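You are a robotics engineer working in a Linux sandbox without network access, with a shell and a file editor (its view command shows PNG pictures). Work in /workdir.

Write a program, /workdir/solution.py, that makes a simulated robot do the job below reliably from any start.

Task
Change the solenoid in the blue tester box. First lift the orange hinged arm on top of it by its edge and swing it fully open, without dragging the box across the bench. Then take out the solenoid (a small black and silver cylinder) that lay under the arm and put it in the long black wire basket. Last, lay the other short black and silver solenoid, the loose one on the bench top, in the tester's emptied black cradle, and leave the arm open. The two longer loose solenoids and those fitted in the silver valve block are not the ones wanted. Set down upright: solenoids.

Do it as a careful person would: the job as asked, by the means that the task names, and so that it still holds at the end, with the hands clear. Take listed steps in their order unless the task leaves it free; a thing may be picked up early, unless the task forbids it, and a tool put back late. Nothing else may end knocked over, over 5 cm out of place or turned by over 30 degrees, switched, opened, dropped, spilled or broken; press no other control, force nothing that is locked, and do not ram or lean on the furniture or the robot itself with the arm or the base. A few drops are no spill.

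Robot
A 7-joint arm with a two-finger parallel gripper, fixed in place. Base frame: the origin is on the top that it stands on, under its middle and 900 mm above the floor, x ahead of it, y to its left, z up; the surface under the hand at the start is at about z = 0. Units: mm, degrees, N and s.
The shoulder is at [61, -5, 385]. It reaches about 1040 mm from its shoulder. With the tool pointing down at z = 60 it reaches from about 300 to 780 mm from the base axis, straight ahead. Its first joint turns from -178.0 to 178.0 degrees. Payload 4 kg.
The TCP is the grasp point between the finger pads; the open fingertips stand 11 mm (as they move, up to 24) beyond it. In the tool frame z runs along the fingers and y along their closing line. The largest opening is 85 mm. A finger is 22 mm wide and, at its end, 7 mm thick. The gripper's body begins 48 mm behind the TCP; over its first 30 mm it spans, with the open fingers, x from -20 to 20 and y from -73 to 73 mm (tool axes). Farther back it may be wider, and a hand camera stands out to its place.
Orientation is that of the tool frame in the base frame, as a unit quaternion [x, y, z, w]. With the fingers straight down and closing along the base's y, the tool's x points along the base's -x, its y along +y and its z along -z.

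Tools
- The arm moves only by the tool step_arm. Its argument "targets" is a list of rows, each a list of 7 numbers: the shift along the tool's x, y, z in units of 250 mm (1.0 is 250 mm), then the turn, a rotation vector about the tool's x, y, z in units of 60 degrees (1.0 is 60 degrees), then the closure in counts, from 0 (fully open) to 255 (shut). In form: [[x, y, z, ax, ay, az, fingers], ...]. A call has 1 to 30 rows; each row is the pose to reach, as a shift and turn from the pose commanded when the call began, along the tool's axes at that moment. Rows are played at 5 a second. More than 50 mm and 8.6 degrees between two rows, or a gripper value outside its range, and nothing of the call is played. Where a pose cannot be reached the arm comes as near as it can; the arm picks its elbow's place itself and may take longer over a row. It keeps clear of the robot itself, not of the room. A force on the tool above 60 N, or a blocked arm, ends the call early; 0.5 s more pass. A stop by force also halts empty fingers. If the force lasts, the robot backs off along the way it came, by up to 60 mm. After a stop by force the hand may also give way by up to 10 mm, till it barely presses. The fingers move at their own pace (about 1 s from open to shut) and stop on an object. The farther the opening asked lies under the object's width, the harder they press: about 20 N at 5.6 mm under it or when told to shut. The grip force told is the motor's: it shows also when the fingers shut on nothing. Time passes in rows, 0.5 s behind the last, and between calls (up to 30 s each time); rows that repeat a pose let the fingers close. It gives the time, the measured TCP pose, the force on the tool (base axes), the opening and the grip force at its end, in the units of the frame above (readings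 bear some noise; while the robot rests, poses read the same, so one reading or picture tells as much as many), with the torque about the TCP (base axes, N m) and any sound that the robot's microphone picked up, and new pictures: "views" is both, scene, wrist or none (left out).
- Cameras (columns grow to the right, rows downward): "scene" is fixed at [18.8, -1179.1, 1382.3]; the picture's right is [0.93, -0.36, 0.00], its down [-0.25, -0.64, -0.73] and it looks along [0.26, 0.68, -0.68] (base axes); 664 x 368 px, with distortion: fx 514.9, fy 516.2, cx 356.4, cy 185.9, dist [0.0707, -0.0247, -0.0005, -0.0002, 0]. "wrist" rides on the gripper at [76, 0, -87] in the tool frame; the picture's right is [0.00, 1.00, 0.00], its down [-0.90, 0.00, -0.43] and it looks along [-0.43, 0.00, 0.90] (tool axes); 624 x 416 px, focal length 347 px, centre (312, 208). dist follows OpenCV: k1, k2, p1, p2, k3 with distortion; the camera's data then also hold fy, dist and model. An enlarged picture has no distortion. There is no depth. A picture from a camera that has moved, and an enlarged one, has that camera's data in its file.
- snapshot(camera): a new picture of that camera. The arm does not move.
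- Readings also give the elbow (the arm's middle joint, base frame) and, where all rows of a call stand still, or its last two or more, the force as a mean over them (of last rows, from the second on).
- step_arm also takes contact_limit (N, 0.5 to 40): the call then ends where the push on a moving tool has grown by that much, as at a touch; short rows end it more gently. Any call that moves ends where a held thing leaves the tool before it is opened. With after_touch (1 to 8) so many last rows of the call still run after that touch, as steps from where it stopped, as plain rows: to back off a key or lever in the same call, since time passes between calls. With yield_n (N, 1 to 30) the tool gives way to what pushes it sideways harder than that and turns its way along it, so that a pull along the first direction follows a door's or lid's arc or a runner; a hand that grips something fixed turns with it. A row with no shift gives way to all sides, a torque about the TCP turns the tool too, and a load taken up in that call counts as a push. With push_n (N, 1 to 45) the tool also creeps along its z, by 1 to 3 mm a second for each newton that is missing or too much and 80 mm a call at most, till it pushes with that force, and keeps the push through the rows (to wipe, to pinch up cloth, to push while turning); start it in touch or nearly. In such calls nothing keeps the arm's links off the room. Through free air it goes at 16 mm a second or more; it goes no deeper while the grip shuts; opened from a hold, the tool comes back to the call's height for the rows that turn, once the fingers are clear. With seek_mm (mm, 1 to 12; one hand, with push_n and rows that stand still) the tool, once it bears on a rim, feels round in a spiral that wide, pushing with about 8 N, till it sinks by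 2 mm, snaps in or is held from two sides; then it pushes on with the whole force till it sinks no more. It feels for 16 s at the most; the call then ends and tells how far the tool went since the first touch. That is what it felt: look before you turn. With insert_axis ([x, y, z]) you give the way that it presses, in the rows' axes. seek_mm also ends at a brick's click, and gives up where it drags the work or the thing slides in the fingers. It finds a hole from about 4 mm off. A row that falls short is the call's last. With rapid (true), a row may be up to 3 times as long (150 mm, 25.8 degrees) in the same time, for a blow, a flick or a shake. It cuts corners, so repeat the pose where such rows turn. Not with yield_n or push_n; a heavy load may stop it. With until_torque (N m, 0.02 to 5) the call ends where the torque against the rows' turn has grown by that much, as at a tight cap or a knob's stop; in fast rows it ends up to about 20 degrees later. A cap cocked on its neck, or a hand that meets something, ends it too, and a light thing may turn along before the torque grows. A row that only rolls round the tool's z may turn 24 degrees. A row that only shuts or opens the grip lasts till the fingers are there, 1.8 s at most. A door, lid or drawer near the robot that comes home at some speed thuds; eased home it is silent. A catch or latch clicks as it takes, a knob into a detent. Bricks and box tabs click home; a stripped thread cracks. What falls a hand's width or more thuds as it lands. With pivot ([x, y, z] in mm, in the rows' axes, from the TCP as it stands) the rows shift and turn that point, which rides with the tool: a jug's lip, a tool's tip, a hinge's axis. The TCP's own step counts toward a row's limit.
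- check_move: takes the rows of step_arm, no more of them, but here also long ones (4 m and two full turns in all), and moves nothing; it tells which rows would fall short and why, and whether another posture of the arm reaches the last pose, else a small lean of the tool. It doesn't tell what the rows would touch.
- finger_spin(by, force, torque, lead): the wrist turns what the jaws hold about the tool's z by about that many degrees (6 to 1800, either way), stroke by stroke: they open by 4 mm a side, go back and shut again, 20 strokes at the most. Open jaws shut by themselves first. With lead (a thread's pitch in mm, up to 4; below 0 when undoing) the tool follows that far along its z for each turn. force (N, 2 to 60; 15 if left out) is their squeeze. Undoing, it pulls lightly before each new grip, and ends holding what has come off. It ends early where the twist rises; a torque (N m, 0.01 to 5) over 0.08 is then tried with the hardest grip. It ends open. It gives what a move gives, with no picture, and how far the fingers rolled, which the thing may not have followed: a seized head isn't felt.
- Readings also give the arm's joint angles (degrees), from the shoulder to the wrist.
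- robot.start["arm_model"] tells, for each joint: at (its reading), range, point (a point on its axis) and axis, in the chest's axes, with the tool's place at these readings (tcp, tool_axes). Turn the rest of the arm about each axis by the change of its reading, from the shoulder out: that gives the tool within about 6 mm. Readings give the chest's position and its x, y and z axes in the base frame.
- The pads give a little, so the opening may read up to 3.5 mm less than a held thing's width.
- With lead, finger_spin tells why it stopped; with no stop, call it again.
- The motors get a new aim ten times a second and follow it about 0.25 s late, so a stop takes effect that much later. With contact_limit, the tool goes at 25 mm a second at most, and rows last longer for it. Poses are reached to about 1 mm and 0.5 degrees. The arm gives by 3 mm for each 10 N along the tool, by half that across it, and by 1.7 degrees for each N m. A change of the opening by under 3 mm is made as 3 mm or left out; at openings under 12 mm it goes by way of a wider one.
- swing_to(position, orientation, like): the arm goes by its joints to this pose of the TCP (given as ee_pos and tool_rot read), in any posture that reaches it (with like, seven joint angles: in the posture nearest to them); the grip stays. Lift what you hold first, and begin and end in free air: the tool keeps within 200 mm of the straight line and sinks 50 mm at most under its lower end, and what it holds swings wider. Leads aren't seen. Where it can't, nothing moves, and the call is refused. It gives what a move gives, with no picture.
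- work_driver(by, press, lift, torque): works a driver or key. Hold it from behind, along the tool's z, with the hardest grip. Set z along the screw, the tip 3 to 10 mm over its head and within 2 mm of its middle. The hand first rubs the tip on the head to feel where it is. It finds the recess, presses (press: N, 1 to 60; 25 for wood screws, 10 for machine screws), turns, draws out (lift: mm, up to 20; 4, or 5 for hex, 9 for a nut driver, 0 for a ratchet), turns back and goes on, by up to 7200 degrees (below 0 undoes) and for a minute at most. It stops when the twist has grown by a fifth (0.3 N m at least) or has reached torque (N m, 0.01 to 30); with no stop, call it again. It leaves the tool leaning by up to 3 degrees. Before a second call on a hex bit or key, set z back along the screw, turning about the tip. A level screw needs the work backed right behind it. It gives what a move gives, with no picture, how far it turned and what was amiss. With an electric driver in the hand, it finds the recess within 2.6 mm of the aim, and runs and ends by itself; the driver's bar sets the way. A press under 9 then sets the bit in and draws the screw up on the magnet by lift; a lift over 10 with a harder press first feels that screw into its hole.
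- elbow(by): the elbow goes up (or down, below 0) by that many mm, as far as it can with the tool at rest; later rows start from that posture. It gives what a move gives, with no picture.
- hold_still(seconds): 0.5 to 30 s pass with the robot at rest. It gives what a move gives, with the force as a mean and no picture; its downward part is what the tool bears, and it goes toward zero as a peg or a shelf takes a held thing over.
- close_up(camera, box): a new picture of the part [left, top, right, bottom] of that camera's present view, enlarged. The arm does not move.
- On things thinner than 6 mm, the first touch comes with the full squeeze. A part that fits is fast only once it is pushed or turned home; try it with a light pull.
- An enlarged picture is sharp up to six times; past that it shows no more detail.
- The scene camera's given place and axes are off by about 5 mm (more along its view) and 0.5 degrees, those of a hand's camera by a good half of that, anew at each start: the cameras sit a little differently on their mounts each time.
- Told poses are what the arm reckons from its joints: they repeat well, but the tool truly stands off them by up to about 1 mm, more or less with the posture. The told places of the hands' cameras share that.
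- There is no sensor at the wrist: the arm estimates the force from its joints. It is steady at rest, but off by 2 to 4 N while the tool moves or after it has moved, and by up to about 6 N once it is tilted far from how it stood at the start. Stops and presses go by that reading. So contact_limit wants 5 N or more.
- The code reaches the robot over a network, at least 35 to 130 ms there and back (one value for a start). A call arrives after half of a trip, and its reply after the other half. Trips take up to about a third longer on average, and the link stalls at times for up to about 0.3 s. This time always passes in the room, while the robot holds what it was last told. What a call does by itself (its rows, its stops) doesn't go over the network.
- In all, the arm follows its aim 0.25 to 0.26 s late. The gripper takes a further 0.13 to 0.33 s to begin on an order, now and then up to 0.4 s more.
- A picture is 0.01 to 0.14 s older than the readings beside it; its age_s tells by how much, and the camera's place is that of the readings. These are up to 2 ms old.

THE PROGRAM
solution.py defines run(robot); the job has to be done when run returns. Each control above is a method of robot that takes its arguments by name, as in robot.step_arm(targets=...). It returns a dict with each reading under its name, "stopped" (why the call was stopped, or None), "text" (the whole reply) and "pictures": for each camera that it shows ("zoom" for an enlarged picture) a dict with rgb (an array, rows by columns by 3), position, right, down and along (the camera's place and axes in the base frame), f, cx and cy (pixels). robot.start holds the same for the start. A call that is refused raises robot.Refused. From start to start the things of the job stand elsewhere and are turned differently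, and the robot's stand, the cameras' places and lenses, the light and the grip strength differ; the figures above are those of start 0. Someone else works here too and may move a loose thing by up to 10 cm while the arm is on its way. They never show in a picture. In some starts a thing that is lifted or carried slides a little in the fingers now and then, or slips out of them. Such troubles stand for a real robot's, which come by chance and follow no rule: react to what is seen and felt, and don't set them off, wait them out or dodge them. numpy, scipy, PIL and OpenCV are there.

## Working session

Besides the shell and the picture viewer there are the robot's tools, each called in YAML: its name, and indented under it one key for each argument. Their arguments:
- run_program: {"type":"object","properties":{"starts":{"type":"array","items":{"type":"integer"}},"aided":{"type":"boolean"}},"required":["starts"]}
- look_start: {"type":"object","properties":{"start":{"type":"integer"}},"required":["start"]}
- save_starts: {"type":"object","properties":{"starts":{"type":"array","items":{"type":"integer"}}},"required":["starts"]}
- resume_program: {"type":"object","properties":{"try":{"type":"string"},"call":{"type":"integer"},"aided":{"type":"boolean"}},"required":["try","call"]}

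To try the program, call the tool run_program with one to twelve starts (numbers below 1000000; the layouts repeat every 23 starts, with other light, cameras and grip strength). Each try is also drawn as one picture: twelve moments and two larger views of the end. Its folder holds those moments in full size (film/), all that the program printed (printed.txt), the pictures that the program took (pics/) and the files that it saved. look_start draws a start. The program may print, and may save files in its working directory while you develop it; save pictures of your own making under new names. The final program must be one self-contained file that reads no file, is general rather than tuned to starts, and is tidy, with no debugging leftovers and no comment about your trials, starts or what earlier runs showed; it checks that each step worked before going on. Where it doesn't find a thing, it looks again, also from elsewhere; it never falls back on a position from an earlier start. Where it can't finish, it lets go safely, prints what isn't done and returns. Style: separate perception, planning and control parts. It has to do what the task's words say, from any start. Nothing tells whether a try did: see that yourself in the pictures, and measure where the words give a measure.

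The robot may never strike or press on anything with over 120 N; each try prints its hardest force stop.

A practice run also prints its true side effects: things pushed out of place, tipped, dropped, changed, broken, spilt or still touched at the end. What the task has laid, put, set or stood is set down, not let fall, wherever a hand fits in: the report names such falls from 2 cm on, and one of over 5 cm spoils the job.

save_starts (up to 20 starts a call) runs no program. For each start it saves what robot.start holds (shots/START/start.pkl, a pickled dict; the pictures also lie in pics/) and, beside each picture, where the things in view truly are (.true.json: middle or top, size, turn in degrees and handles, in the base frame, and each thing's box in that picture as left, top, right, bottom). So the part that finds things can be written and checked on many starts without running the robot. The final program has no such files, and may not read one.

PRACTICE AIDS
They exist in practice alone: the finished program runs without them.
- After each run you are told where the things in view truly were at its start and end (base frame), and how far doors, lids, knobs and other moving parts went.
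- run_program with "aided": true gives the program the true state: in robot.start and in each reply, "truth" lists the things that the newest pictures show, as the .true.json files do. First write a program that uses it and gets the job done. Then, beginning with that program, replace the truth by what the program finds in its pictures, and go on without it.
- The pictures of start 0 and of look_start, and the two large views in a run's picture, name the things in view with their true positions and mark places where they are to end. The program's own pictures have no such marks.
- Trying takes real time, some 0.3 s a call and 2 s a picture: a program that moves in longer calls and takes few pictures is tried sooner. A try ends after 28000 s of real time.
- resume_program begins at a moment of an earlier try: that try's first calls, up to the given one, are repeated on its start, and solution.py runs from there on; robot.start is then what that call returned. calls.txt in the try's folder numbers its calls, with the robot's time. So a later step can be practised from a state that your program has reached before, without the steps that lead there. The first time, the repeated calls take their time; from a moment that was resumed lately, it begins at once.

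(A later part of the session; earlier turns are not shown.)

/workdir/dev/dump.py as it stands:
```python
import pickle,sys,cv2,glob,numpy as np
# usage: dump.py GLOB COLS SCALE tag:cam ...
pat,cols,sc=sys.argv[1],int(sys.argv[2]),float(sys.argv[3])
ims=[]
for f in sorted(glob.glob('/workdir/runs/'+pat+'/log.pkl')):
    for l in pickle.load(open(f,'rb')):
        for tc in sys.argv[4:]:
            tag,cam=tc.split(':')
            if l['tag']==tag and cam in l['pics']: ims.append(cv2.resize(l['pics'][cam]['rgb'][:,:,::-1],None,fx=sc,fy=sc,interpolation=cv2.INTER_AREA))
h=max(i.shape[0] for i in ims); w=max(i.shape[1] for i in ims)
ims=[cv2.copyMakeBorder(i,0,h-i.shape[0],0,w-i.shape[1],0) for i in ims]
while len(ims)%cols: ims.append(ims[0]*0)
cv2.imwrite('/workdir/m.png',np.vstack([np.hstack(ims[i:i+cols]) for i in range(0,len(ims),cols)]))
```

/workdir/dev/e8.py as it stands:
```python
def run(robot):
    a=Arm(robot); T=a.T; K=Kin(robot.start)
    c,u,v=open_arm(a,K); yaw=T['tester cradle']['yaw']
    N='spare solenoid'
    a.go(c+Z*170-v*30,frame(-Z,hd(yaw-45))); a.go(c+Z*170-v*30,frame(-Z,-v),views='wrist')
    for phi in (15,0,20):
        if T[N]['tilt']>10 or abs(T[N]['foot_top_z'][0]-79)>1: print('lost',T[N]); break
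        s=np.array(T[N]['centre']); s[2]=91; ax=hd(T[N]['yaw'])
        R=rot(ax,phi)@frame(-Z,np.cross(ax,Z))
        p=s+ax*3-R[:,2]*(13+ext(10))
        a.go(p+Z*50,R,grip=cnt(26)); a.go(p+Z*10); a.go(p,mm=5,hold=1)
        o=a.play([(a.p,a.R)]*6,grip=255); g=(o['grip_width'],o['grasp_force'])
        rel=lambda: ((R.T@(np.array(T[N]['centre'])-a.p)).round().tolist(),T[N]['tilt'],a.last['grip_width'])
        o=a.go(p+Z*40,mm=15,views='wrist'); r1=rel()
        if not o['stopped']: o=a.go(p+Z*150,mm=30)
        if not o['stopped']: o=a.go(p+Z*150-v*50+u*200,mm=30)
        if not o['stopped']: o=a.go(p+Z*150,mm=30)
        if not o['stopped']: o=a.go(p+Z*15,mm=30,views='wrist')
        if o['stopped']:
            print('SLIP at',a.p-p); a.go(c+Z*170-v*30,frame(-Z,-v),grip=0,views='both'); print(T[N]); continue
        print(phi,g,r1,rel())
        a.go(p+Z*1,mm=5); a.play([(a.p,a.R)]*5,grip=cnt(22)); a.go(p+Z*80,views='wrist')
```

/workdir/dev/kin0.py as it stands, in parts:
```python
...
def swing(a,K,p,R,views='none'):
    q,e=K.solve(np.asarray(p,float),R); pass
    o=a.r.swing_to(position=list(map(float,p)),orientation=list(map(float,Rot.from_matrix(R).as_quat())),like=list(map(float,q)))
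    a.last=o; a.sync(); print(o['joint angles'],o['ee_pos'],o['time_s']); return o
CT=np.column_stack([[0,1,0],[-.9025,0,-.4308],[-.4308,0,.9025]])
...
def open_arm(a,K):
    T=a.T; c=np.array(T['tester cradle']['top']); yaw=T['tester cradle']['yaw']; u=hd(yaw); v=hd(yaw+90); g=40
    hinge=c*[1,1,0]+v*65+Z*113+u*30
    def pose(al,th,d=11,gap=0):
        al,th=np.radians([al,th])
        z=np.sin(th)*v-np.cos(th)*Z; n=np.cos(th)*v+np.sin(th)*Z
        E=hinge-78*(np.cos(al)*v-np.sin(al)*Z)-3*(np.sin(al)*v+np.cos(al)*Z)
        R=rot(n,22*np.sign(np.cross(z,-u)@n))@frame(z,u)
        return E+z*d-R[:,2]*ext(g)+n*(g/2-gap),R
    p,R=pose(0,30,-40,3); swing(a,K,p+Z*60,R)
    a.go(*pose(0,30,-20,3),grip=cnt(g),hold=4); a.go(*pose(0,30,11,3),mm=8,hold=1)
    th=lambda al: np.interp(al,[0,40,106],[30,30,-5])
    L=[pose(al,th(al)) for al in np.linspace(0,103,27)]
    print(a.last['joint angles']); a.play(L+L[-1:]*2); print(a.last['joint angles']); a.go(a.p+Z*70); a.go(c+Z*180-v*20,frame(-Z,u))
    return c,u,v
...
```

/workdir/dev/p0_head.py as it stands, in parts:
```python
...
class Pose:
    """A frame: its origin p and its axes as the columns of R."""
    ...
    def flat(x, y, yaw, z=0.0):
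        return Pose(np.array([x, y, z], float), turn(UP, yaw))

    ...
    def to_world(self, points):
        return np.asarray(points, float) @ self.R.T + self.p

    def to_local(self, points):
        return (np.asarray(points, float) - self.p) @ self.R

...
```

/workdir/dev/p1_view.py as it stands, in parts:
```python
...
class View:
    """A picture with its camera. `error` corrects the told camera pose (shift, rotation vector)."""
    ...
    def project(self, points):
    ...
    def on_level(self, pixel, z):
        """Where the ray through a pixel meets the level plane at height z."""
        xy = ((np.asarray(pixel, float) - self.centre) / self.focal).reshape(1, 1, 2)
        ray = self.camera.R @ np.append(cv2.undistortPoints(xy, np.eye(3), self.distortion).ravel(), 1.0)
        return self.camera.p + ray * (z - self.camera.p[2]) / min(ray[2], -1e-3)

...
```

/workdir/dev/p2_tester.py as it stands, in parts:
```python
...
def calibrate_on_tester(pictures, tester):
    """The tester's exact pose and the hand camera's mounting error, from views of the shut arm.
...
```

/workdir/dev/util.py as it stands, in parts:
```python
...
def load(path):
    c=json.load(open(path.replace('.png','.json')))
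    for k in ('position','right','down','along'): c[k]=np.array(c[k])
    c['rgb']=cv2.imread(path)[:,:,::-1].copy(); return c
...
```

run_program:
  starts: [7,5,9,10,11,12]
  aided: true

```text
start 7: the program ran to its end; ended at 32 s after 14 calls; force stops 0; side effects: none; picture: runs/011_start7/film.png
truly, at the start (base frame, mm): probe arm middle [562.0, 109.0, 115.0], turned to 0.1 degrees (shut -9.0, open 106.0); spare solenoid middle [550.0, 86.0, 94.0], turned -45.0 degrees; mesh basket top [890.0, -99.0, 5.0], turned -25.0 degrees; lock-up solenoid middle [173.0, -226.0, 16.0], turned 136.0 degrees; tester cradle top [544.0, 92.0, 79.0], turned -45.0 degrees; solenoid tester middle [544.0, 92.0, 60.0], turned -45.0 degrees; tester on key middle [516.0, 7.0, 35.0], slid to -0.0 (shut 0.0, open 2.0); test key middle [544.0, -22.0, 35.0], slid to -0.0 (shut 0.0, open 2.0); solenoid tester plug middle [723.0, 328.0, 200.0], turned -45.0 degrees; servo cover middle [375.0, -49.0, 6.0], turned -45.0 degrees; steel parts dish middle [474.0, -134.0, 21.0], turned -45.0 degrees; solenoid tester cord middle [664.0, 264.0, 38.0]; funnel middle [276.0, 50.0, 63.0], turned -45.0 degrees; bath lid middle [311.0, 396.0, 205.0], turned -45.0 degrees
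truly, at the end (base frame, mm): probe arm middle [600.0, 147.0, 152.0], turned to 106.0 degrees (shut -9.0, open 106.0); spare solenoid middle [560.0, 78.0, 93.0], turned -43.0 degrees; mesh basket top [890.0, -99.0, 5.0], turned -25.0 degrees; lock-up solenoid middle [173.0, -226.0, 16.0], turned 136.0 degrees; tester cradle top [544.0, 92.0, 79.0], turned -45.0 degrees; solenoid tester middle [544.0, 92.0, 60.0], turned -45.0 degrees; tester on key middle [516.0, 7.0, 35.0], slid to -0.0 (shut 0.0, open 2.0); test key middle [544.0, -22.0, 35.0], slid to -0.0 (shut 0.0, open 2.0); servo cover middle [375.0, -49.0, 6.0], turned -45.0 degrees; steel parts dish middle [474.0, -134.0, 21.0], turned -45.0 degrees; solenoid tester cord middle [664.0, 264.0, 38.0]; solenoid tester plug middle [723.0, 328.0, 200.0], turned -45.0 degrees; funnel middle [276.0, 50.0, 63.0], turned -45.0 degrees; bath heat key middle [315.0, 259.0, 45.0], slid to -0.0 (shut 0.0, open 2.0); bath start key middle [287.0, 287.0, 45.0], slid to -0.0 (shut 0.0, open 2.0); bath lid middle [311.0, 396.0, 205.0], turned -45.0 degrees
truly, parts that move: probe arm turns from -9 (shut) to 106 (open) degrees: 0.1 at the start, 0.1 to 106 on the way, 106 at the end; tester on key slides from 0 (shut) to 2 (open) mm: -0 at the start, -0 to -0 on the way, -0 at the end; test key slides from 0 (shut) to 2 (open) mm: -0 at the start, -0 to -0 on the way, -0 at the end; bath heat key slides from 0 (shut) to 2 (open) mm: -0 at the start, -0 to -0 on the way, -0 at the end; bath start key slides from 0 (shut) to 2 (open) mm: -0 at the start, -0 to -0 on the way, -0 at the end
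STOP stopped in row 3: the held thing left the tool; the commanded pose is 
SLIP at [-0.54959369  0.393047   40.33159796]
{'name': 'spare solenoid', 'centre': [560.0, 78.0, 93.0], 'size': [51.0, 24.0, 31.0], 'yaw': -43.0, 'tilt': 60, 'foot_top_z': [75.0, 111.0]}
lost {'name': 'spare solenoid', 'centre': [560.0, 78.0, 93.0], 'size': [51.0, 24.0, 31.0], 'yaw': -43.0, 'tilt': 60, 'foot_top_z': [75.0, 111.0]}

start 5: the program ran to its end; ended at 82 s after 44 calls; force stops 0; side effects: none; picture: runs/011_start5/film.png
truly, at the start (base frame, mm): probe arm middle [455.0, 215.0, 115.0], turned to 0.1 degrees (shut -9.0, open 106.0); spare solenoid middle [444.0, 192.0, 94.0], turned -45.0 degrees; mesh basket top [875.0, 51.0, 5.0], turned -42.0 degrees; lock-up solenoid middle [350.0, -166.0, 16.0], turned -55.0 degrees; tester cradle top [438.0, 198.0, 79.0], turned -45.0 degrees; solenoid tester middle [438.0, 198.0, 60.0], turned -45.0 degrees; steel parts dish middle [368.0, -28.0, 21.0], turned -45.0 degrees; test key middle [438.0, 84.0, 35.0], slid to -0.0 (shut 0.0, open 2.0); tester on key middle [410.0, 113.0, 35.0], slid to -0.0 (shut 0.0, open 2.0)
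truly, at the end (base frame, mm): probe arm middle [494.0, 254.0, 152.0], turned to 106.0 degrees (shut -9.0, open 106.0); spare solenoid middle [446.0, 190.0, 95.0], turned -45.0 degrees; mesh basket top [875.0, 51.0, 5.0], turned -42.0 degrees; lock-up solenoid middle [350.0, -166.0, 16.0], turned -55.0 degrees; tester cradle top [438.0, 198.0, 79.0], turned -45.0 degrees; solenoid tester middle [438.0, 198.0, 60.0], turned -45.0 degrees; tester on key middle [410.0, 113.0, 35.0], slid to -0.0 (shut 0.0, open 2.0); test key middle [438.0, 84.0, 35.0], slid to -0.0 (shut 0.0, open 2.0); solenoid tester cord middle [558.0, 370.0, 38.0]; servo cover middle [269.0, 57.0, 6.0], turned -45.0 degrees; steel parts dish middle [368.0, -28.0, 21.0], turned -45.0 degrees; solenoid tester plug middle [617.0, 434.0, 200.0], turned -45.0 degrees; funnel middle [170.0, 156.0, 63.0], turned -45.0 degrees; bath heat key middle [209.0, 365.0, 45.0], slid to -0.0 (shut 0.0, open 2.0); bath start key middle [181.0, 393.0, 45.0], slid to -0.0 (shut 0.0, open 2.0); bath lid middle [205.0, 502.0, 205.0], turned -45.0 degrees
truly, parts that move: probe arm turns from -9 (shut) to 106 (open) degrees: 0.1 at the start, 0.1 to 106 on the way, 106 at the end; test key slides from 0 (shut) to 2 (open) mm: -0 at the start, -0 to -0 on the way, -0 at the end; tester on key slides from 0 (shut) to 2 (open) mm: -0 at the start, -0 to -0 on the way, -0 at the end; bath heat key slides from 0 (shut) to 2 (open) mm: -0 at the start, -0 to -0 on the way, -0 at the end; bath start key slides from 0 (shut) to 2 (open) mm: -0 at the start, -0 to -0 on the way, -0 at the end
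15 (10.0, 24.6) ([-2.0, 2.0, 34.0], 0, 10.0) ([-2.0, 2.0, 34.0], 0, 10.0)
0 (10.0, 25.0) ([0.0, 3.0, 34.0], 0, 10.0) ([0.0, 2.0, 35.0], 0, 10.0)
20 (10.0, 25.1) ([-1.0, 2.0, 34.0], 1, 10.0) ([-0.0, 2.0, 34.0], 0, 10.0)

start 9: the program ran to its end; ended at 79 s after 44 calls; force stops 0; side effects: none; picture: runs/011_start9/film.png
truly, at the start (base frame, mm): probe arm middle [562.0, 109.0, 115.0], turned to 0.1 degrees (shut -9.0, open 106.0); spare solenoid middle [550.0, 86.0, 94.0], turned -45.0 degrees; mesh basket top [914.0, -107.0, 5.0], turned 147.0 degrees; lock-up solenoid middle [503.0, -326.0, 16.0], turned -50.0 degrees; tester cradle top [544.0, 92.0, 79.0], turned -45.0 degrees; solenoid tester middle [544.0, 92.0, 60.0], turned -45.0 degrees; bath lid middle [311.0, 396.0, 205.0], turned -45.0 degrees; ultrasonic bath plug middle [525.0, 525.0, 270.0], turned -45.0 degrees; bath heat key middle [316.0, 259.0, 45.0], slid to -0.0 (shut 0.0, open 2.0); solenoid tester plug middle [723.0, 327.0, 200.0], turned -45.0 degrees; bath start key middle [287.0, 287.0, 45.0], slid to -0.0 (shut 0.0, open 2.0)
truly, at the end (base frame, mm): probe arm middle [600.0, 147.0, 152.0], turned to 106.0 degrees (shut -9.0, open 106.0); spare solenoid middle [551.0, 82.0, 95.0], turned -46.0 degrees; mesh basket top [914.0, -107.0, 5.0], turned 147.0 degrees; lock-up solenoid middle [503.0, -326.0, 16.0], turned -50.0 degrees; tester cradle top [544.0, 92.0, 79.0], turned -45.0 degrees; solenoid tester middle [544.0, 92.0, 60.0], turned -45.0 degrees; tester on key middle [516.0, 7.0, 35.0], slid to -0.0 (shut 0.0, open 2.0); test key middle [544.0, -22.0, 35.0], slid to -0.0 (shut 0.0, open 2.0); solenoid tester cord middle [664.0, 264.0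, 38.0]; servo cover middle [375.0, -49.0, 6.0], turned -45.0 degrees; steel parts dish middle [474.0, -134.0, 21.0], turned -45.0 degrees; solenoid tester plug middle [723.0, 327.0, 200.0], turned -45.0 degrees; funnel middle [276.0, 49.0, 63.0], turned -45.0 degrees; bath lid middle [311.0, 396.0, 205.0], turned -45.0 degrees; ultrasonic bath middle [311.0, 396.0, 93.0], turned -45.0 degrees; mesh basket middle [914.0, -107.0, 72.0], turned 147.0 degrees
truly, parts that move: probe arm turns from -9 (shut) to 106 (open) degrees: 0.1 at the start, 0.1 to 106 on the way, 106 at the end; bath heat key slides from 0 (shut) to 2 (open) mm: -0 at the start, -0 to -0 on the way, -0 at the end; bath start key slides from 0 (shut) to 2 (open) mm: -0 at the start, -0 to -0 on the way, -0 at the end; tester on key slides from 0 (shut) to 2 (open) mm: -0 at the start, -0 to -0 on the way, -0 at the end; test key slides from 0 (shut) to 2 (open) mm: -0 at the start, -0 to -0 on the way, -0 at the end
15 (9.9, 21.4) ([-1.0, 2.0, 36.0], 4, 9.9) ([1.0, 2.0, 36.0], 6, 9.9)
0 (9.9, 20.9) ([-0.0, 2.0, 35.0], 0, 9.9) ([-0.0, 2.0, 35.0], 0, 9.9)
20 (9.9, 20.2) ([-2.0, 2.0, 33.0], 0, 9.9) ([-1.0, 1.0, 34.0], 0, 9.9)

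start 10: the program ran to its end; ended at 52 s after 27 calls; force stops 0; side effects: none; picture: runs/011_start10/film.png
truly, at the start (base frame, mm): probe arm middle [491.0, 109.0, 115.0], turned to 0.1 degrees (shut -9.0, open 106.0); spare solenoid middle [480.0, 86.0, 94.0], turned -45.0 degrees; lock-up solenoid middle [187.0, -361.0, 16.0], turned 38.0 degrees; tester cradle top [474.0, 92.0, 79.0], turned -45.0 degrees; solenoid tester middle [474.0, 92.0, 60.0], turned -45.0 degrees; test key middle [473.0, -22.0, 35.0], slid to -0.0 (shut 0.0, open 2.0); tester on key middle [445.0, 7.0, 35.0], slid to -0.0 (shut 0.0, open 2.0); steel parts dish middle [403.0, -134.0, 21.0], turned -45.0 degrees
truly, at the end (base frame, mm): probe arm middle [529.0, 147.0, 152.0], turned to 106.0 degrees (shut -9.0, open 106.0); spare solenoid middle [523.0, 50.0, 92.0], turned -44.0 degrees; lock-up solenoid middle [187.0, -361.0, 16.0], turned 38.0 degrees; tester cradle top [474.0, 92.0, 79.0], turned -45.0 degrees; solenoid tester middle [474.0, 92.0, 60.0], turned -45.0 degrees; tester on key middle [445.0, 7.0, 35.0], slid to -0.0 (shut 0.0, open 2.0); test key middle [473.0, -22.0, 35.0], slid to -0.0 (shut 0.0, open 2.0); servo cover middle [304.0, -49.0, 6.0], turned -45.0 degrees; steel parts dish middle [403.0, -134.0, 21.0], turned -45.0 degrees; solenoid tester cord middle [593.0, 264.0, 38.0]; funnel middle [205.0, 50.0, 63.0], turned -45.0 degrees; bath lid middle [240.0, 396.0, 205.0], turned -45.0 degrees; ultrasonic bath middle [240.0, 396.0, 93.0], turned -45.0 degrees; ultrasonic bath plug middle [455.0, 526.0, 270.0], turned -45.0 degrees
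truly, parts that move: probe arm turns from -9 (shut) to 106 (open) degrees: 0.1 at the start, 0.1 to 106 on the way, 106 at the end; test key slides from 0 (shut) to 2 (open) mm: -0 at the start, -0 to -0 on the way, -0 at the end; tester on key slides from 0 (shut) to 2 (open) mm: -0 at the start, -0 to -0 on the way, -0 at the end
15 (10.1, 37.5) ([-0.0, 4.0, 34.0], 0, 10.1) ([0.0, 4.0, 35.0], 5, 10.1)
STOP stopped in row 3: the held thing left the tool; the commanded pose is 
SLIP at [ -0.28397511   0.1580194  120.55218727]
{'name': 'spare solenoid', 'centre': [523.0, 50.0, 92.0], 'size': [51.0, 24.0, 31.0], 'yaw': -44.0, 'tilt': 34, 'foot_top_z': [66.0, 118.0]}
lost {'name': 'spare solenoid', 'centre': [523.0, 50.0, 92.0], 'size': [51.0, 24.0, 31.0], 'yaw': -44.0, 'tilt': 34, 'foot_top_z': [66.0, 118.0]}

start 11: the program ran to its end; ended at 82 s after 44 calls; force stops 0; side effects: none; picture: runs/011_start11/film.png
truly, at the start (base frame, mm): probe arm middle [526.0, 74.0, 115.0], turned to 0.1 degrees (shut -9.0, open 106.0); spare solenoid middle [515.0, 51.0, 94.0], turned -45.0 degrees; lock-up solenoid middle [346.0, -534.0, 16.0], turned -33.0 degrees; tester cradle top [509.0, 57.0, 79.0], turned -45.0 degrees; solenoid tester middle [509.0, 57.0, 60.0], turned -45.0 degrees; steel parts dish middle [438.0, -170.0, 21.0], turned -45.0 degrees
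truly, at the end (base frame, mm): probe arm middle [564.0, 112.0, 152.0], turned to 106.0 degrees (shut -9.0, open 106.0); spare solenoid middle [517.0, 49.0, 95.0], turned -47.0 degrees; mesh basket top [880.0, -60.0, 5.0], turned -61.0 degrees; lock-up solenoid middle [346.0, -534.0, 16.0], turned -33.0 degrees; tester cradle top [509.0, 57.0, 79.0], turned -45.0 degrees; solenoid tester middle [509.0, 57.0, 60.0], turned -45.0 degrees; solenoid tester cord middle [628.0, 229.0, 38.0]; servo cover middle [339.0, -85.0, 6.0], turned -45.0 degrees; steel parts dish middle [438.0, -170.0, 21.0], turned -45.0 degrees; solenoid tester plug middle [688.0, 292.0, 200.0], turned -45.0 degrees; funnel middle [240.0, 14.0, 63.0], turned -45.0 degrees; bath lid middle [276.0, 361.0, 205.0], turned -45.0 degrees; mesh basket middle [880.0, -60.0, 72.0], turned -61.0 degrees; ultrasonic bath middle [276.0, 361.0, 93.0], turned -45.0 degrees
truly, parts that move: probe arm turns from -9 (shut) to 106 (open) degrees: 0.1 at the start, 0.1 to 106 on the way, 106 at the end; tester on key slides from 0 (shut) to 2 (open) mm: -0 at the start, -0 to -0 on the way, -0 at the end; test key slides from 0 (shut) to 2 (open) mm: -0 at the start, -0 to -0 on the way, -0 at the end
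15 (9.9, 38.6) ([-0.0, 2.0, 34.0], 0, 9.9) ([0.0, 2.0, 35.0], 1, 9.9)
0 (9.9, 38.7) ([-1.0, 2.0, 35.0], 0, 9.9) ([-1.0, 2.0, 35.0], 0, 9.9)
20 (9.9, 38.8) ([-1.0, 3.0, 35.0], 0, 9.9) ([-2.0, 2.0, 35.0], 1, 9.9)

start 12: the program ran to its end; ended at 77 s after 44 calls; force stops 0; side effects: none; picture: runs/011_start12/film.png
truly, at the start (base frame, mm): probe arm middle [526.0, 74.0, 115.0], turned to 0.1 degrees (shut -9.0, open 106.0); spare solenoid middle [515.0, 51.0, 94.0], turned -45.0 degrees; mesh basket top [833.0, -171.0, 5.0], turned -59.0 degrees; lock-up solenoid middle [218.0, -186.0, 16.0], turned -138.0 degrees; tester cradle top [509.0, 57.0, 79.0], turned -45.0 degrees; solenoid tester middle [509.0, 57.0, 60.0], turned -45.0 degrees; tester on key middle [480.0, -29.0, 35.0], slid to -0.0 (shut 0.0, open 2.0); test key middle [509.0, -57.0, 35.0], slid to -0.0 (shut 0.0, open 2.0); steel parts dish middle [438.0, -170.0, 21.0], turned -45.0 degrees; servo cover middle [339.0, -85.0, 6.0], turned -45.0 degrees
truly, at the end (base frame, mm): probe arm middle [564.0, 112.0, 152.0], turned to 106.0 degrees (shut -9.0, open 106.0); spare solenoid middle [517.0, 46.0, 95.0], turned -47.0 degrees; mesh basket top [833.0, -171.0, 5.0], turned -59.0 degrees; lock-up solenoid middle [218.0, -186.0, 16.0], turned -138.0 degrees; tester cradle top [509.0, 57.0, 79.0], turned -45.0 degrees; solenoid tester middle [509.0, 57.0, 60.0], turned -45.0 degrees; tester on key middle [480.0, -29.0, 35.0], slid to -0.0 (shut 0.0, open 2.0); test key middle [509.0, -57.0, 35.0], slid to -0.0 (shut 0.0, open 2.0); solenoid tester cord middle [628.0, 229.0, 38.0]; servo cover middle [339.0, -85.0, 6.0], turned -45.0 degrees; steel parts dish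 middle [438.0, -170.0, 21.0], turned -45.0 degrees; solenoid tester plug middle [688.0, 292.0, 200.0], turned -45.0 degrees; funnel middle [240.0, 14.0, 63.0], turned -45.0 degrees; bath heat key middle [280.0, 224.0, 45.0], slid to -0.0 (shut 0.0, open 2.0); bath start key middle [252.0, 252.0, 45.0], slid to -0.0 (shut 0.0, open 2.0); bath lid middle [276.0, 361.0, 205.0], turned -45.0 degrees
truly, parts that move: probe arm turns from -9 (shut) to 106 (open) degrees: 0.1 at the start, 0.1 to 106 on the way, 106 at the end; tester on key slides from 0 (shut) to 2 (open) mm: -0 at the start, -0 to -0 on the way, -0 at the end; test key slides from 0 (shut) to 2 (open) mm: -0 at the start, -0 to -0 on the way, -0 at the end; bath heat key slides from 0 (shut) to 2 (open) mm: -0 at the start, -0 to -0 on the way, -0 at the end; bath start key slides from 0 (shut) to 2 (open) mm: -0 at the start, -0 to -0 on the way, -0 at the end
15 (10.1, 36.6) ([-1.0, 2.0, 34.0], 0, 10.1) ([3.0, 2.0, 37.0], 11, 10.1)
0 (10.1, 36.2) ([-0.0, 2.0, 34.0], 9, 10.1) ([1.0, 1.0, 35.0], 9, 10.1)
20 (10.1, 36.7) ([-2.0, 2.0, 34.0], 9, 10.1) ([-1.0, 2.0, 34.0], 8, 10.1)
```

```bash
cd /workdir; sed -e 's/p=s+ax\*3-R\[:,2\]\*(13+ext(10))/p=s-R[:,2]*(ext(51)-5)/; s/grip=cnt(26)/grip=cnt(66)/; s/grip=255/grip=cnt(40)/; s/grip=cnt(22)/grip=cnt(63)/; s/for phi in (15,0,20)/for phi in (15,0,20,10)/' dev/e8.py > dev/e9.py; cat dev/lib0.py dev/kin0.py dev/e9.py | sed "s/print(a.last\['joint angles'\]); //g; s/print(o\['joint angles'\],o\['ee_pos'\],o\['time_s'\]); //" > solution.py
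```

```text
(no output)
```

run_program:
  starts: [7,10,12]
  aided: true

```text
start 7: the program ran to its end; ended at 89 s after 50 calls; force stops 0; side effects: none; picture: runs/012_start7/film.png
truly, at the start (base frame, mm): probe arm middle [562.0, 109.0, 115.0], turned to 0.1 degrees (shut -9.0, open 106.0); spare solenoid middle [550.0, 86.0, 94.0], turned -45.0 degrees; mesh basket top [890.0, -99.0, 5.0], turned -25.0 degrees; lock-up solenoid middle [173.0, -226.0, 16.0], turned 136.0 degrees; tester cradle top [544.0, 92.0, 79.0], turned -45.0 degrees; solenoid tester middle [544.0, 92.0, 60.0], turned -45.0 degrees; tester on key middle [516.0, 7.0, 35.0], slid to -0.0 (shut 0.0, open 2.0); test key middle [544.0, -22.0, 35.0], slid to -0.0 (shut 0.0, open 2.0); solenoid tester plug middle [723.0, 328.0, 200.0], turned -45.0 degrees; servo cover middle [375.0, -49.0, 6.0], turned -45.0 degrees; steel parts dish middle [474.0, -134.0, 21.0], turned -45.0 degrees; solenoid tester cord middle [664.0, 264.0, 38.0]; funnel middle [276.0, 50.0, 63.0], turned -45.0 degrees; bath lid middle [311.0, 396.0, 205.0], turned -45.0 degrees
truly, at the end (base frame, mm): probe arm middle [600.0, 147.0, 152.0], turned to 106.0 degrees (shut -9.0, open 106.0); spare solenoid middle [544.0, 94.0, 95.0], turned -44.0 degrees; mesh basket top [890.0, -99.0, 5.0], turned -25.0 degrees; lock-up solenoid middle [173.0, -226.0, 16.0], turned 136.0 degrees; tester cradle top [544.0, 92.0, 79.0], turned -45.0 degrees; solenoid tester middle [544.0, 92.0, 60.0], turned -45.0 degrees; tester on key middle [516.0, 7.0, 35.0], slid to -0.0 (shut 0.0, open 2.0); test key middle [544.0, -22.0, 35.0], slid to -0.0 (shut 0.0, open 2.0); solenoid tester cord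 middle [664.0, 264.0, 38.0]; servo cover middle [375.0, -49.0, 6.0], turned -45.0 degrees; solenoid tester plug middle [723.0, 328.0, 200.0], turned -45.0 degrees; steel parts dish middle [474.0, -134.0, 21.0], turned -45.0 degrees; funnel middle [276.0, 50.0, 63.0], turned -45.0 degrees; bath heat key middle [315.0, 259.0, 45.0], slid to -0.0 (shut 0.0, open 2.0); bath start key middle [287.0, 287.0, 45.0], slid to -0.0 (shut 0.0, open 2.0); bath lid middle [311.0, 396.0, 205.0], turned -45.0 degrees
truly, parts that move: probe arm turns from -9 (shut) to 106 (open) degrees: 0.1 at the start, 0.1 to 106 on the way, 106 at the end; tester on key slides from 0 (shut) to 2 (open) mm: -0 at the start, -0 to -0 on the way, -0 at the end; test key slides from 0 (shut) to 2 (open) mm: -0 at the start, -0 to -0 on the way, -0 at the end; bath heat key slides from 0 (shut) to 2 (open) mm: -0 at the start, -0 to -0 on the way, -0 at the end; bath start key slides from 0 (shut) to 2 (open) mm: -0 at the start, -0 to -0 on the way, -0 at the end
15 (50.7, 44.1) ([-1.0, 0.0, 13.0], 0, 50.7) ([-1.0, 0.0, 13.0], 0, 50.7)
0 (50.7, 43.3) ([-1.0, -0.0, 13.0], 0, 50.7) ([-1.0, 1.0, 13.0], 0, 50.7)
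STOP stopped in row 3: the held thing left the tool; the commanded pose is 
SLIP at [-0.74591849 -0.54591849 40.22488986]
{'name': 'spare solenoid', 'centre': [544.0, 93.0, 94.0], 'size': [51.0, 24.0, 31.0], 'yaw': -44.0, 'tilt': 0, 'foot_top_z': [79.0, 110.0]}
10 (50.7, 42.9) ([-1.0, 0.0, 13.0], 0, 50.7) ([-1.0, 0.0, 13.0], 0, 50.7)

start 10: the program ran to its end; ended at 79 s after 44 calls; force stops 0; side effects: none; picture: runs/012_start10/film.png
truly, at the start (base frame, mm): probe arm middle [491.0, 109.0, 115.0], turned to 0.1 degrees (shut -9.0, open 106.0); spare solenoid middle [480.0, 86.0, 94.0], turned -45.0 degrees; lock-up solenoid middle [187.0, -361.0, 16.0], turned 38.0 degrees; tester cradle top [474.0, 92.0, 79.0], turned -45.0 degrees; solenoid tester middle [474.0, 92.0, 60.0], turned -45.0 degrees; test key middle [473.0, -22.0, 35.0], slid to -0.0 (shut 0.0, open 2.0); tester on key middle [445.0, 7.0, 35.0], slid to -0.0 (shut 0.0, open 2.0); steel parts dish middle [403.0, -134.0, 21.0], turned -45.0 degrees
truly, at the end (base frame, mm): probe arm middle [529.0, 147.0, 152.0], turned to 106.0 degrees (shut -9.0, open 106.0); spare solenoid middle [477.0, 88.0, 95.0], turned -43.0 degrees; lock-up solenoid middle [187.0, -361.0, 16.0], turned 38.0 degrees; tester cradle top [474.0, 92.0, 79.0], turned -45.0 degrees; solenoid tester middle [474.0, 92.0, 60.0], turned -45.0 degrees; tester on key middle [445.0, 7.0, 35.0], slid to -0.0 (shut 0.0, open 2.0); test key middle [473.0, -22.0, 35.0], slid to -0.0 (shut 0.0, open 2.0); solenoid tester cord middle [593.0, 264.0, 38.0]; servo cover middle [304.0, -49.0, 6.0], turned -45.0 degrees; steel parts dish middle [403.0, -134.0, 21.0], turned -45.0 degrees; funnel middle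 [205.0, 50.0, 63.0], turned -45.0 degrees; bath lid middle [240.0, 396.0, 205.0], turned -45.0 degrees; ultrasonic bath middle [240.0, 396.0, 93.0], turned -45.0 degrees; mesh basket middle [851.0, -83.0, 72.0], turned 130.0 degrees; ultrasonic bath plug middle [455.0, 526.0, 270.0], turned -45.0 degrees; ultrasonic bath cord middle [411.0, 509.0, 68.0]
truly, parts that move: probe arm turns from -9 (shut) to 106 (open) degrees: 0.1 at the start, 0.1 to 106 on the way, 106 at the end; test key slides from 0 (shut) to 2 (open) mm: -0 at the start, -0 to -0 on the way, -0 at the end; tester on key slides from 0 (shut) to 2 (open) mm: -0 at the start, -0 to -0 on the way, -0 at the end
STOP stopped in row 3: the held thing left the tool; the commanded pose is 
SLIP at [-0.48347676  0.71652324 40.50683279]
{'name': 'spare solenoid', 'centre': [476.0, 89.0, 95.0], 'size': [51.0, 24.0, 31.0], 'yaw': -43.0, 'tilt': 0, 'foot_top_z': [79.0, 110.0]}
STOP stopped in row 3: the held thing left the tool; the commanded pose is 
SLIP at [ 0.3        -0.1        40.36382064]
{'name': 'spare solenoid', 'centre': [476.0, 87.0, 95.0], 'size': [51.0, 24.0, 31.0], 'yaw': -43.0, 'tilt': 0, 'foot_top_z': [79.0, 110.0]}
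20 (51.1, 37.4) ([-1.0, -0.0, 13.0], 0, 51.1) ([-1.0, -0.0, 13.0], 0, 51.1)
10 (51.1, 38.0) ([-2.0, -0.0, 12.0], 0, 51.1) ([-1.0, 1.0, 13.0], 0, 51.1)

start 12: the program ran to its end; ended at 95 s after 56 calls; force stops 0; side effects: none; picture: runs/012_start12/film.png
truly, at the start (base frame, mm): probe arm middle [526.0, 74.0, 115.0], turned to 0.1 degrees (shut -9.0, open 106.0); spare solenoid middle [515.0, 51.0, 94.0], turned -45.0 degrees; mesh basket top [833.0, -171.0, 5.0], turned -59.0 degrees; lock-up solenoid middle [218.0, -186.0, 16.0], turned -138.0 degrees; tester cradle top [509.0, 57.0, 79.0], turned -45.0 degrees; solenoid tester middle [509.0, 57.0, 60.0], turned -45.0 degrees; tester on key middle [480.0, -29.0, 35.0], slid to -0.0 (shut 0.0, open 2.0); test key middle [509.0, -57.0, 35.0], slid to -0.0 (shut 0.0, open 2.0); steel parts dish middle [438.0, -170.0, 21.0], turned -45.0 degrees; servo cover middle [339.0, -85.0, 6.0], turned -45.0 degrees
truly, at the end (base frame, mm): probe arm middle [564.0, 112.0, 152.0], turned to 106.0 degrees (shut -9.0, open 106.0); spare solenoid middle [518.0, 49.0, 95.0], turned -45.0 degrees; mesh basket top [833.0, -171.0, 5.0], turned -59.0 degrees; lock-up solenoid middle [218.0, -186.0, 16.0], turned -138.0 degrees; tester cradle top [509.0, 57.0, 79.0], turned -45.0 degrees; solenoid tester middle [509.0, 57.0, 60.0], turned -45.0 degrees; tester on key middle [480.0, -29.0, 35.0], slid to -0.0 (shut 0.0, open 2.0); test key middle [509.0, -57.0, 35.0], slid to -0.0 (shut 0.0, open 2.0); solenoid tester cord middle [628.0, 229.0, 38.0]; servo cover middle [339.0, -85.0, 6.0], turned -45.0 degrees; steel parts dish middle [438.0, -170.0, 21.0], turned -45.0 degrees; solenoid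 tester plug middle [688.0, 292.0, 200.0], turned -45.0 degrees; funnel middle [240.0, 14.0, 63.0], turned -45.0 degrees; bath heat key middle [280.0, 224.0, 45.0], slid to -0.0 (shut 0.0, open 2.0); bath start key middle [252.0, 252.0, 45.0], slid to -0.0 (shut 0.0, open 2.0); bath lid middle [276.0, 361.0, 205.0], turned -45.0 degrees
truly, parts that move: probe arm turns from -9 (shut) to 106 (open) degrees: 0.1 at the start, 0.1 to 106 on the way, 106 at the end; tester on key slides from 0 (shut) to 2 (open) mm: -0 at the start, -0 to -0 on the way, -0 at the end; test key slides from 0 (shut) to 2 (open) mm: -0 at the start, -0 to -0 on the way, -0 at the end; bath heat key slides from 0 (shut) to 2 (open) mm: -0 at the start, -0 to -0 on the way, -0 at the end; bath start key slides from 0 (shut) to 2 (open) mm: -0 at the start, -0 to -0 on the way, -0 at the end
15 (50.8, 36.6) ([-1.0, -1.0, 13.0], 0, 50.8) ([-1.0, -1.0, 15.0], 1, 50.8)
0 (50.8, 36.8) ([0.0, -1.0, 12.0], 0, 50.8) ([0.0, -1.0, 13.0], 0, 50.8)
20 (50.8, 36.6) ([-2.0, -1.0, 12.0], 0, 50.8) ([-1.0, -1.0, 12.0], 0, 50.8)
10 (50.8, 37.3) ([0.0, -1.0, 12.0], 0, 50.8) ([-1.0, -1.0, 17.0], 2, 50.8)
```

```bash
cd /workdir/dev; cat > t4.py <<'E'
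import pickle,json,time,glob,warnings
warnings.simplefilter('ignore')
exec(''.join(open(f).read() for f in ('p0_head.py','p1_view.py','p2_tester.py')))
L=pickle.load(open('/workdir/runs/010_start0/log.pkl','rb')); tt=L[0]['T']['solenoid tester']
t,e,m=calibrate_on_tester([l['pics']['zoom'] for l in L if l['tag']=='cal'],Pose.flat(tt['centre'][0]+4,tt['centre'][1]-3,tt['yaw']+3))
print(t.p,t.yaw,e,m)
V=[View(l['pics']['zoom'],e) for l in L if l['tag']=='spare']
def tri(px):
    f=lambda P: np.concatenate([v.project(t.to_world(P))-p for v,p in zip(V,px) if p is not None])
    r=least_squares(f,[0,0,100.]); return r.x.round(1).tolist(),np.abs(r.fun).max().round(1)
o=np.array([[0,0],[624,0],[0,416],[624,416]])
P={'barA':[(285,229),(912,215),(314,610),(928,680)],'barB':[(344,229),(975,215),(314,678),(938,626)],
'tabA':[(255,251),(881,249),(282,575),(949,701)],'tabB':[(372,251),(1006,249),(283,707),(970,590)],
'barA_back':[(285,257),(912,248),(284,610),(953,684)],'barA_front':[(285,203),(912,184),(344,610),(903,677)]}
for k,p in P.items(): print(k,tri(np.array(p)-o))
v=V[2]
for name,px,z in (('back',(108,632),91),('backtop',(112,632),103),('canfront',(364,560),97),('flange',(378,635),101),('nozend',(487,635),94),('n1',(408,635),96),('n2',(450,635),96),('conn_front',(360,640),109),('connA',(320,580),107),('connB',(320,703),107),('sideA',(200,541),91),('sideB',(200,725),91),('nozA',(468,597),91),('nozB',(468,674),91),('neckA',(428,611),91),('neckB',(428,660),91),('railend',(604,492),87),('rail1',(400,469),87),('rail2',(400,513),87),('rail3',(400,742),87),('rail4',(400,788),87)):
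    print(name,t.to_local(v.on_level(np.array(px)-o[2],z)).round(1))
v=View([l for l in L if l['tag']=='held'][0]['pics']['wrist'],e)
for px,z in (((184,965),79),((391,965),79),((201,1079),79),((379,1079),79),((62,870),75),((508,870),75),((133,1131),75),((452,1131),75)):
    print(t.to_local(v.on_level(np.array(px)-[0,832],z)).round(1))
E
python3 t4.py
```

```text
[438.84721584 198.66475859   0.        ] -44.91159112567269 [ 4.12729167e-01  2.22157478e+00 -6.60593360e+00  7.92905675e-02
  1.20204275e-01  3.10001961e-03] 0.11211101469511424
barA ([10.2, 3.8, 110.9], np.float64(5.5))
barB ([10.2, -4.3, 111.0], np.float64(5.6))
tabA ([6.1, 8.0, 106.1], np.float64(4.4))
tabB ([6.0, -8.6, 104.6], np.float64(4.6))
barA_back ([6.4, 3.8, 110.7], np.float64(5.0))
barA_front ([13.9, 3.8, 111.7], np.float64(5.8))
back [-19.    0.8  91. ]
backtop [-16.8   1.4 103. ]
canfront [17.3 10.2 97. ]
flange [ 19.2   0.9 101. ]
nozend [34.9  0.5 94. ]
n1 [23.6  0.6 96. ]
n2 [29.5  0.6 96. ]
conn_front [ 16.4   0.7 109. ]
connA [ 11.2   7.9 107. ]
connB [ 11.2  -7.3 107. ]
sideA [-5.4 12.5 91. ]
sideB [ -6.3 -11.9  91. ]
nozA [32.3  5.3 91. ]
nozB [32.8 -4.9 91. ]
neckA [26.7  3.5 91. ]
neckB [27. -3. 91.]
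railend [51.3 18.7 87. ]
rail1 [22.5 21.6 87. ]
rail2 [22.7 16.1 87. ]
rail3 [ 23.5 -14.9  87. ]
rail4 [ 23.7 -21.6  87. ]
[-54.8  34.7  79. ]
[55.7 34.  79. ]
[-55.6 -36.2  79. ]
[ 54.9 -37.2  79. ]
[-108.1   80.4   75. ]
[109.8  79.6  75. ]
[-109.2  -79.7   75. ]
[109.5 -81.9  75. ]
```

```bash
cd /workdir; python3 dev/dump.py '009*' 3 0.8 bask_over:wrist sol_over:wrist sol_over:scene
```

```text
(no output)
```

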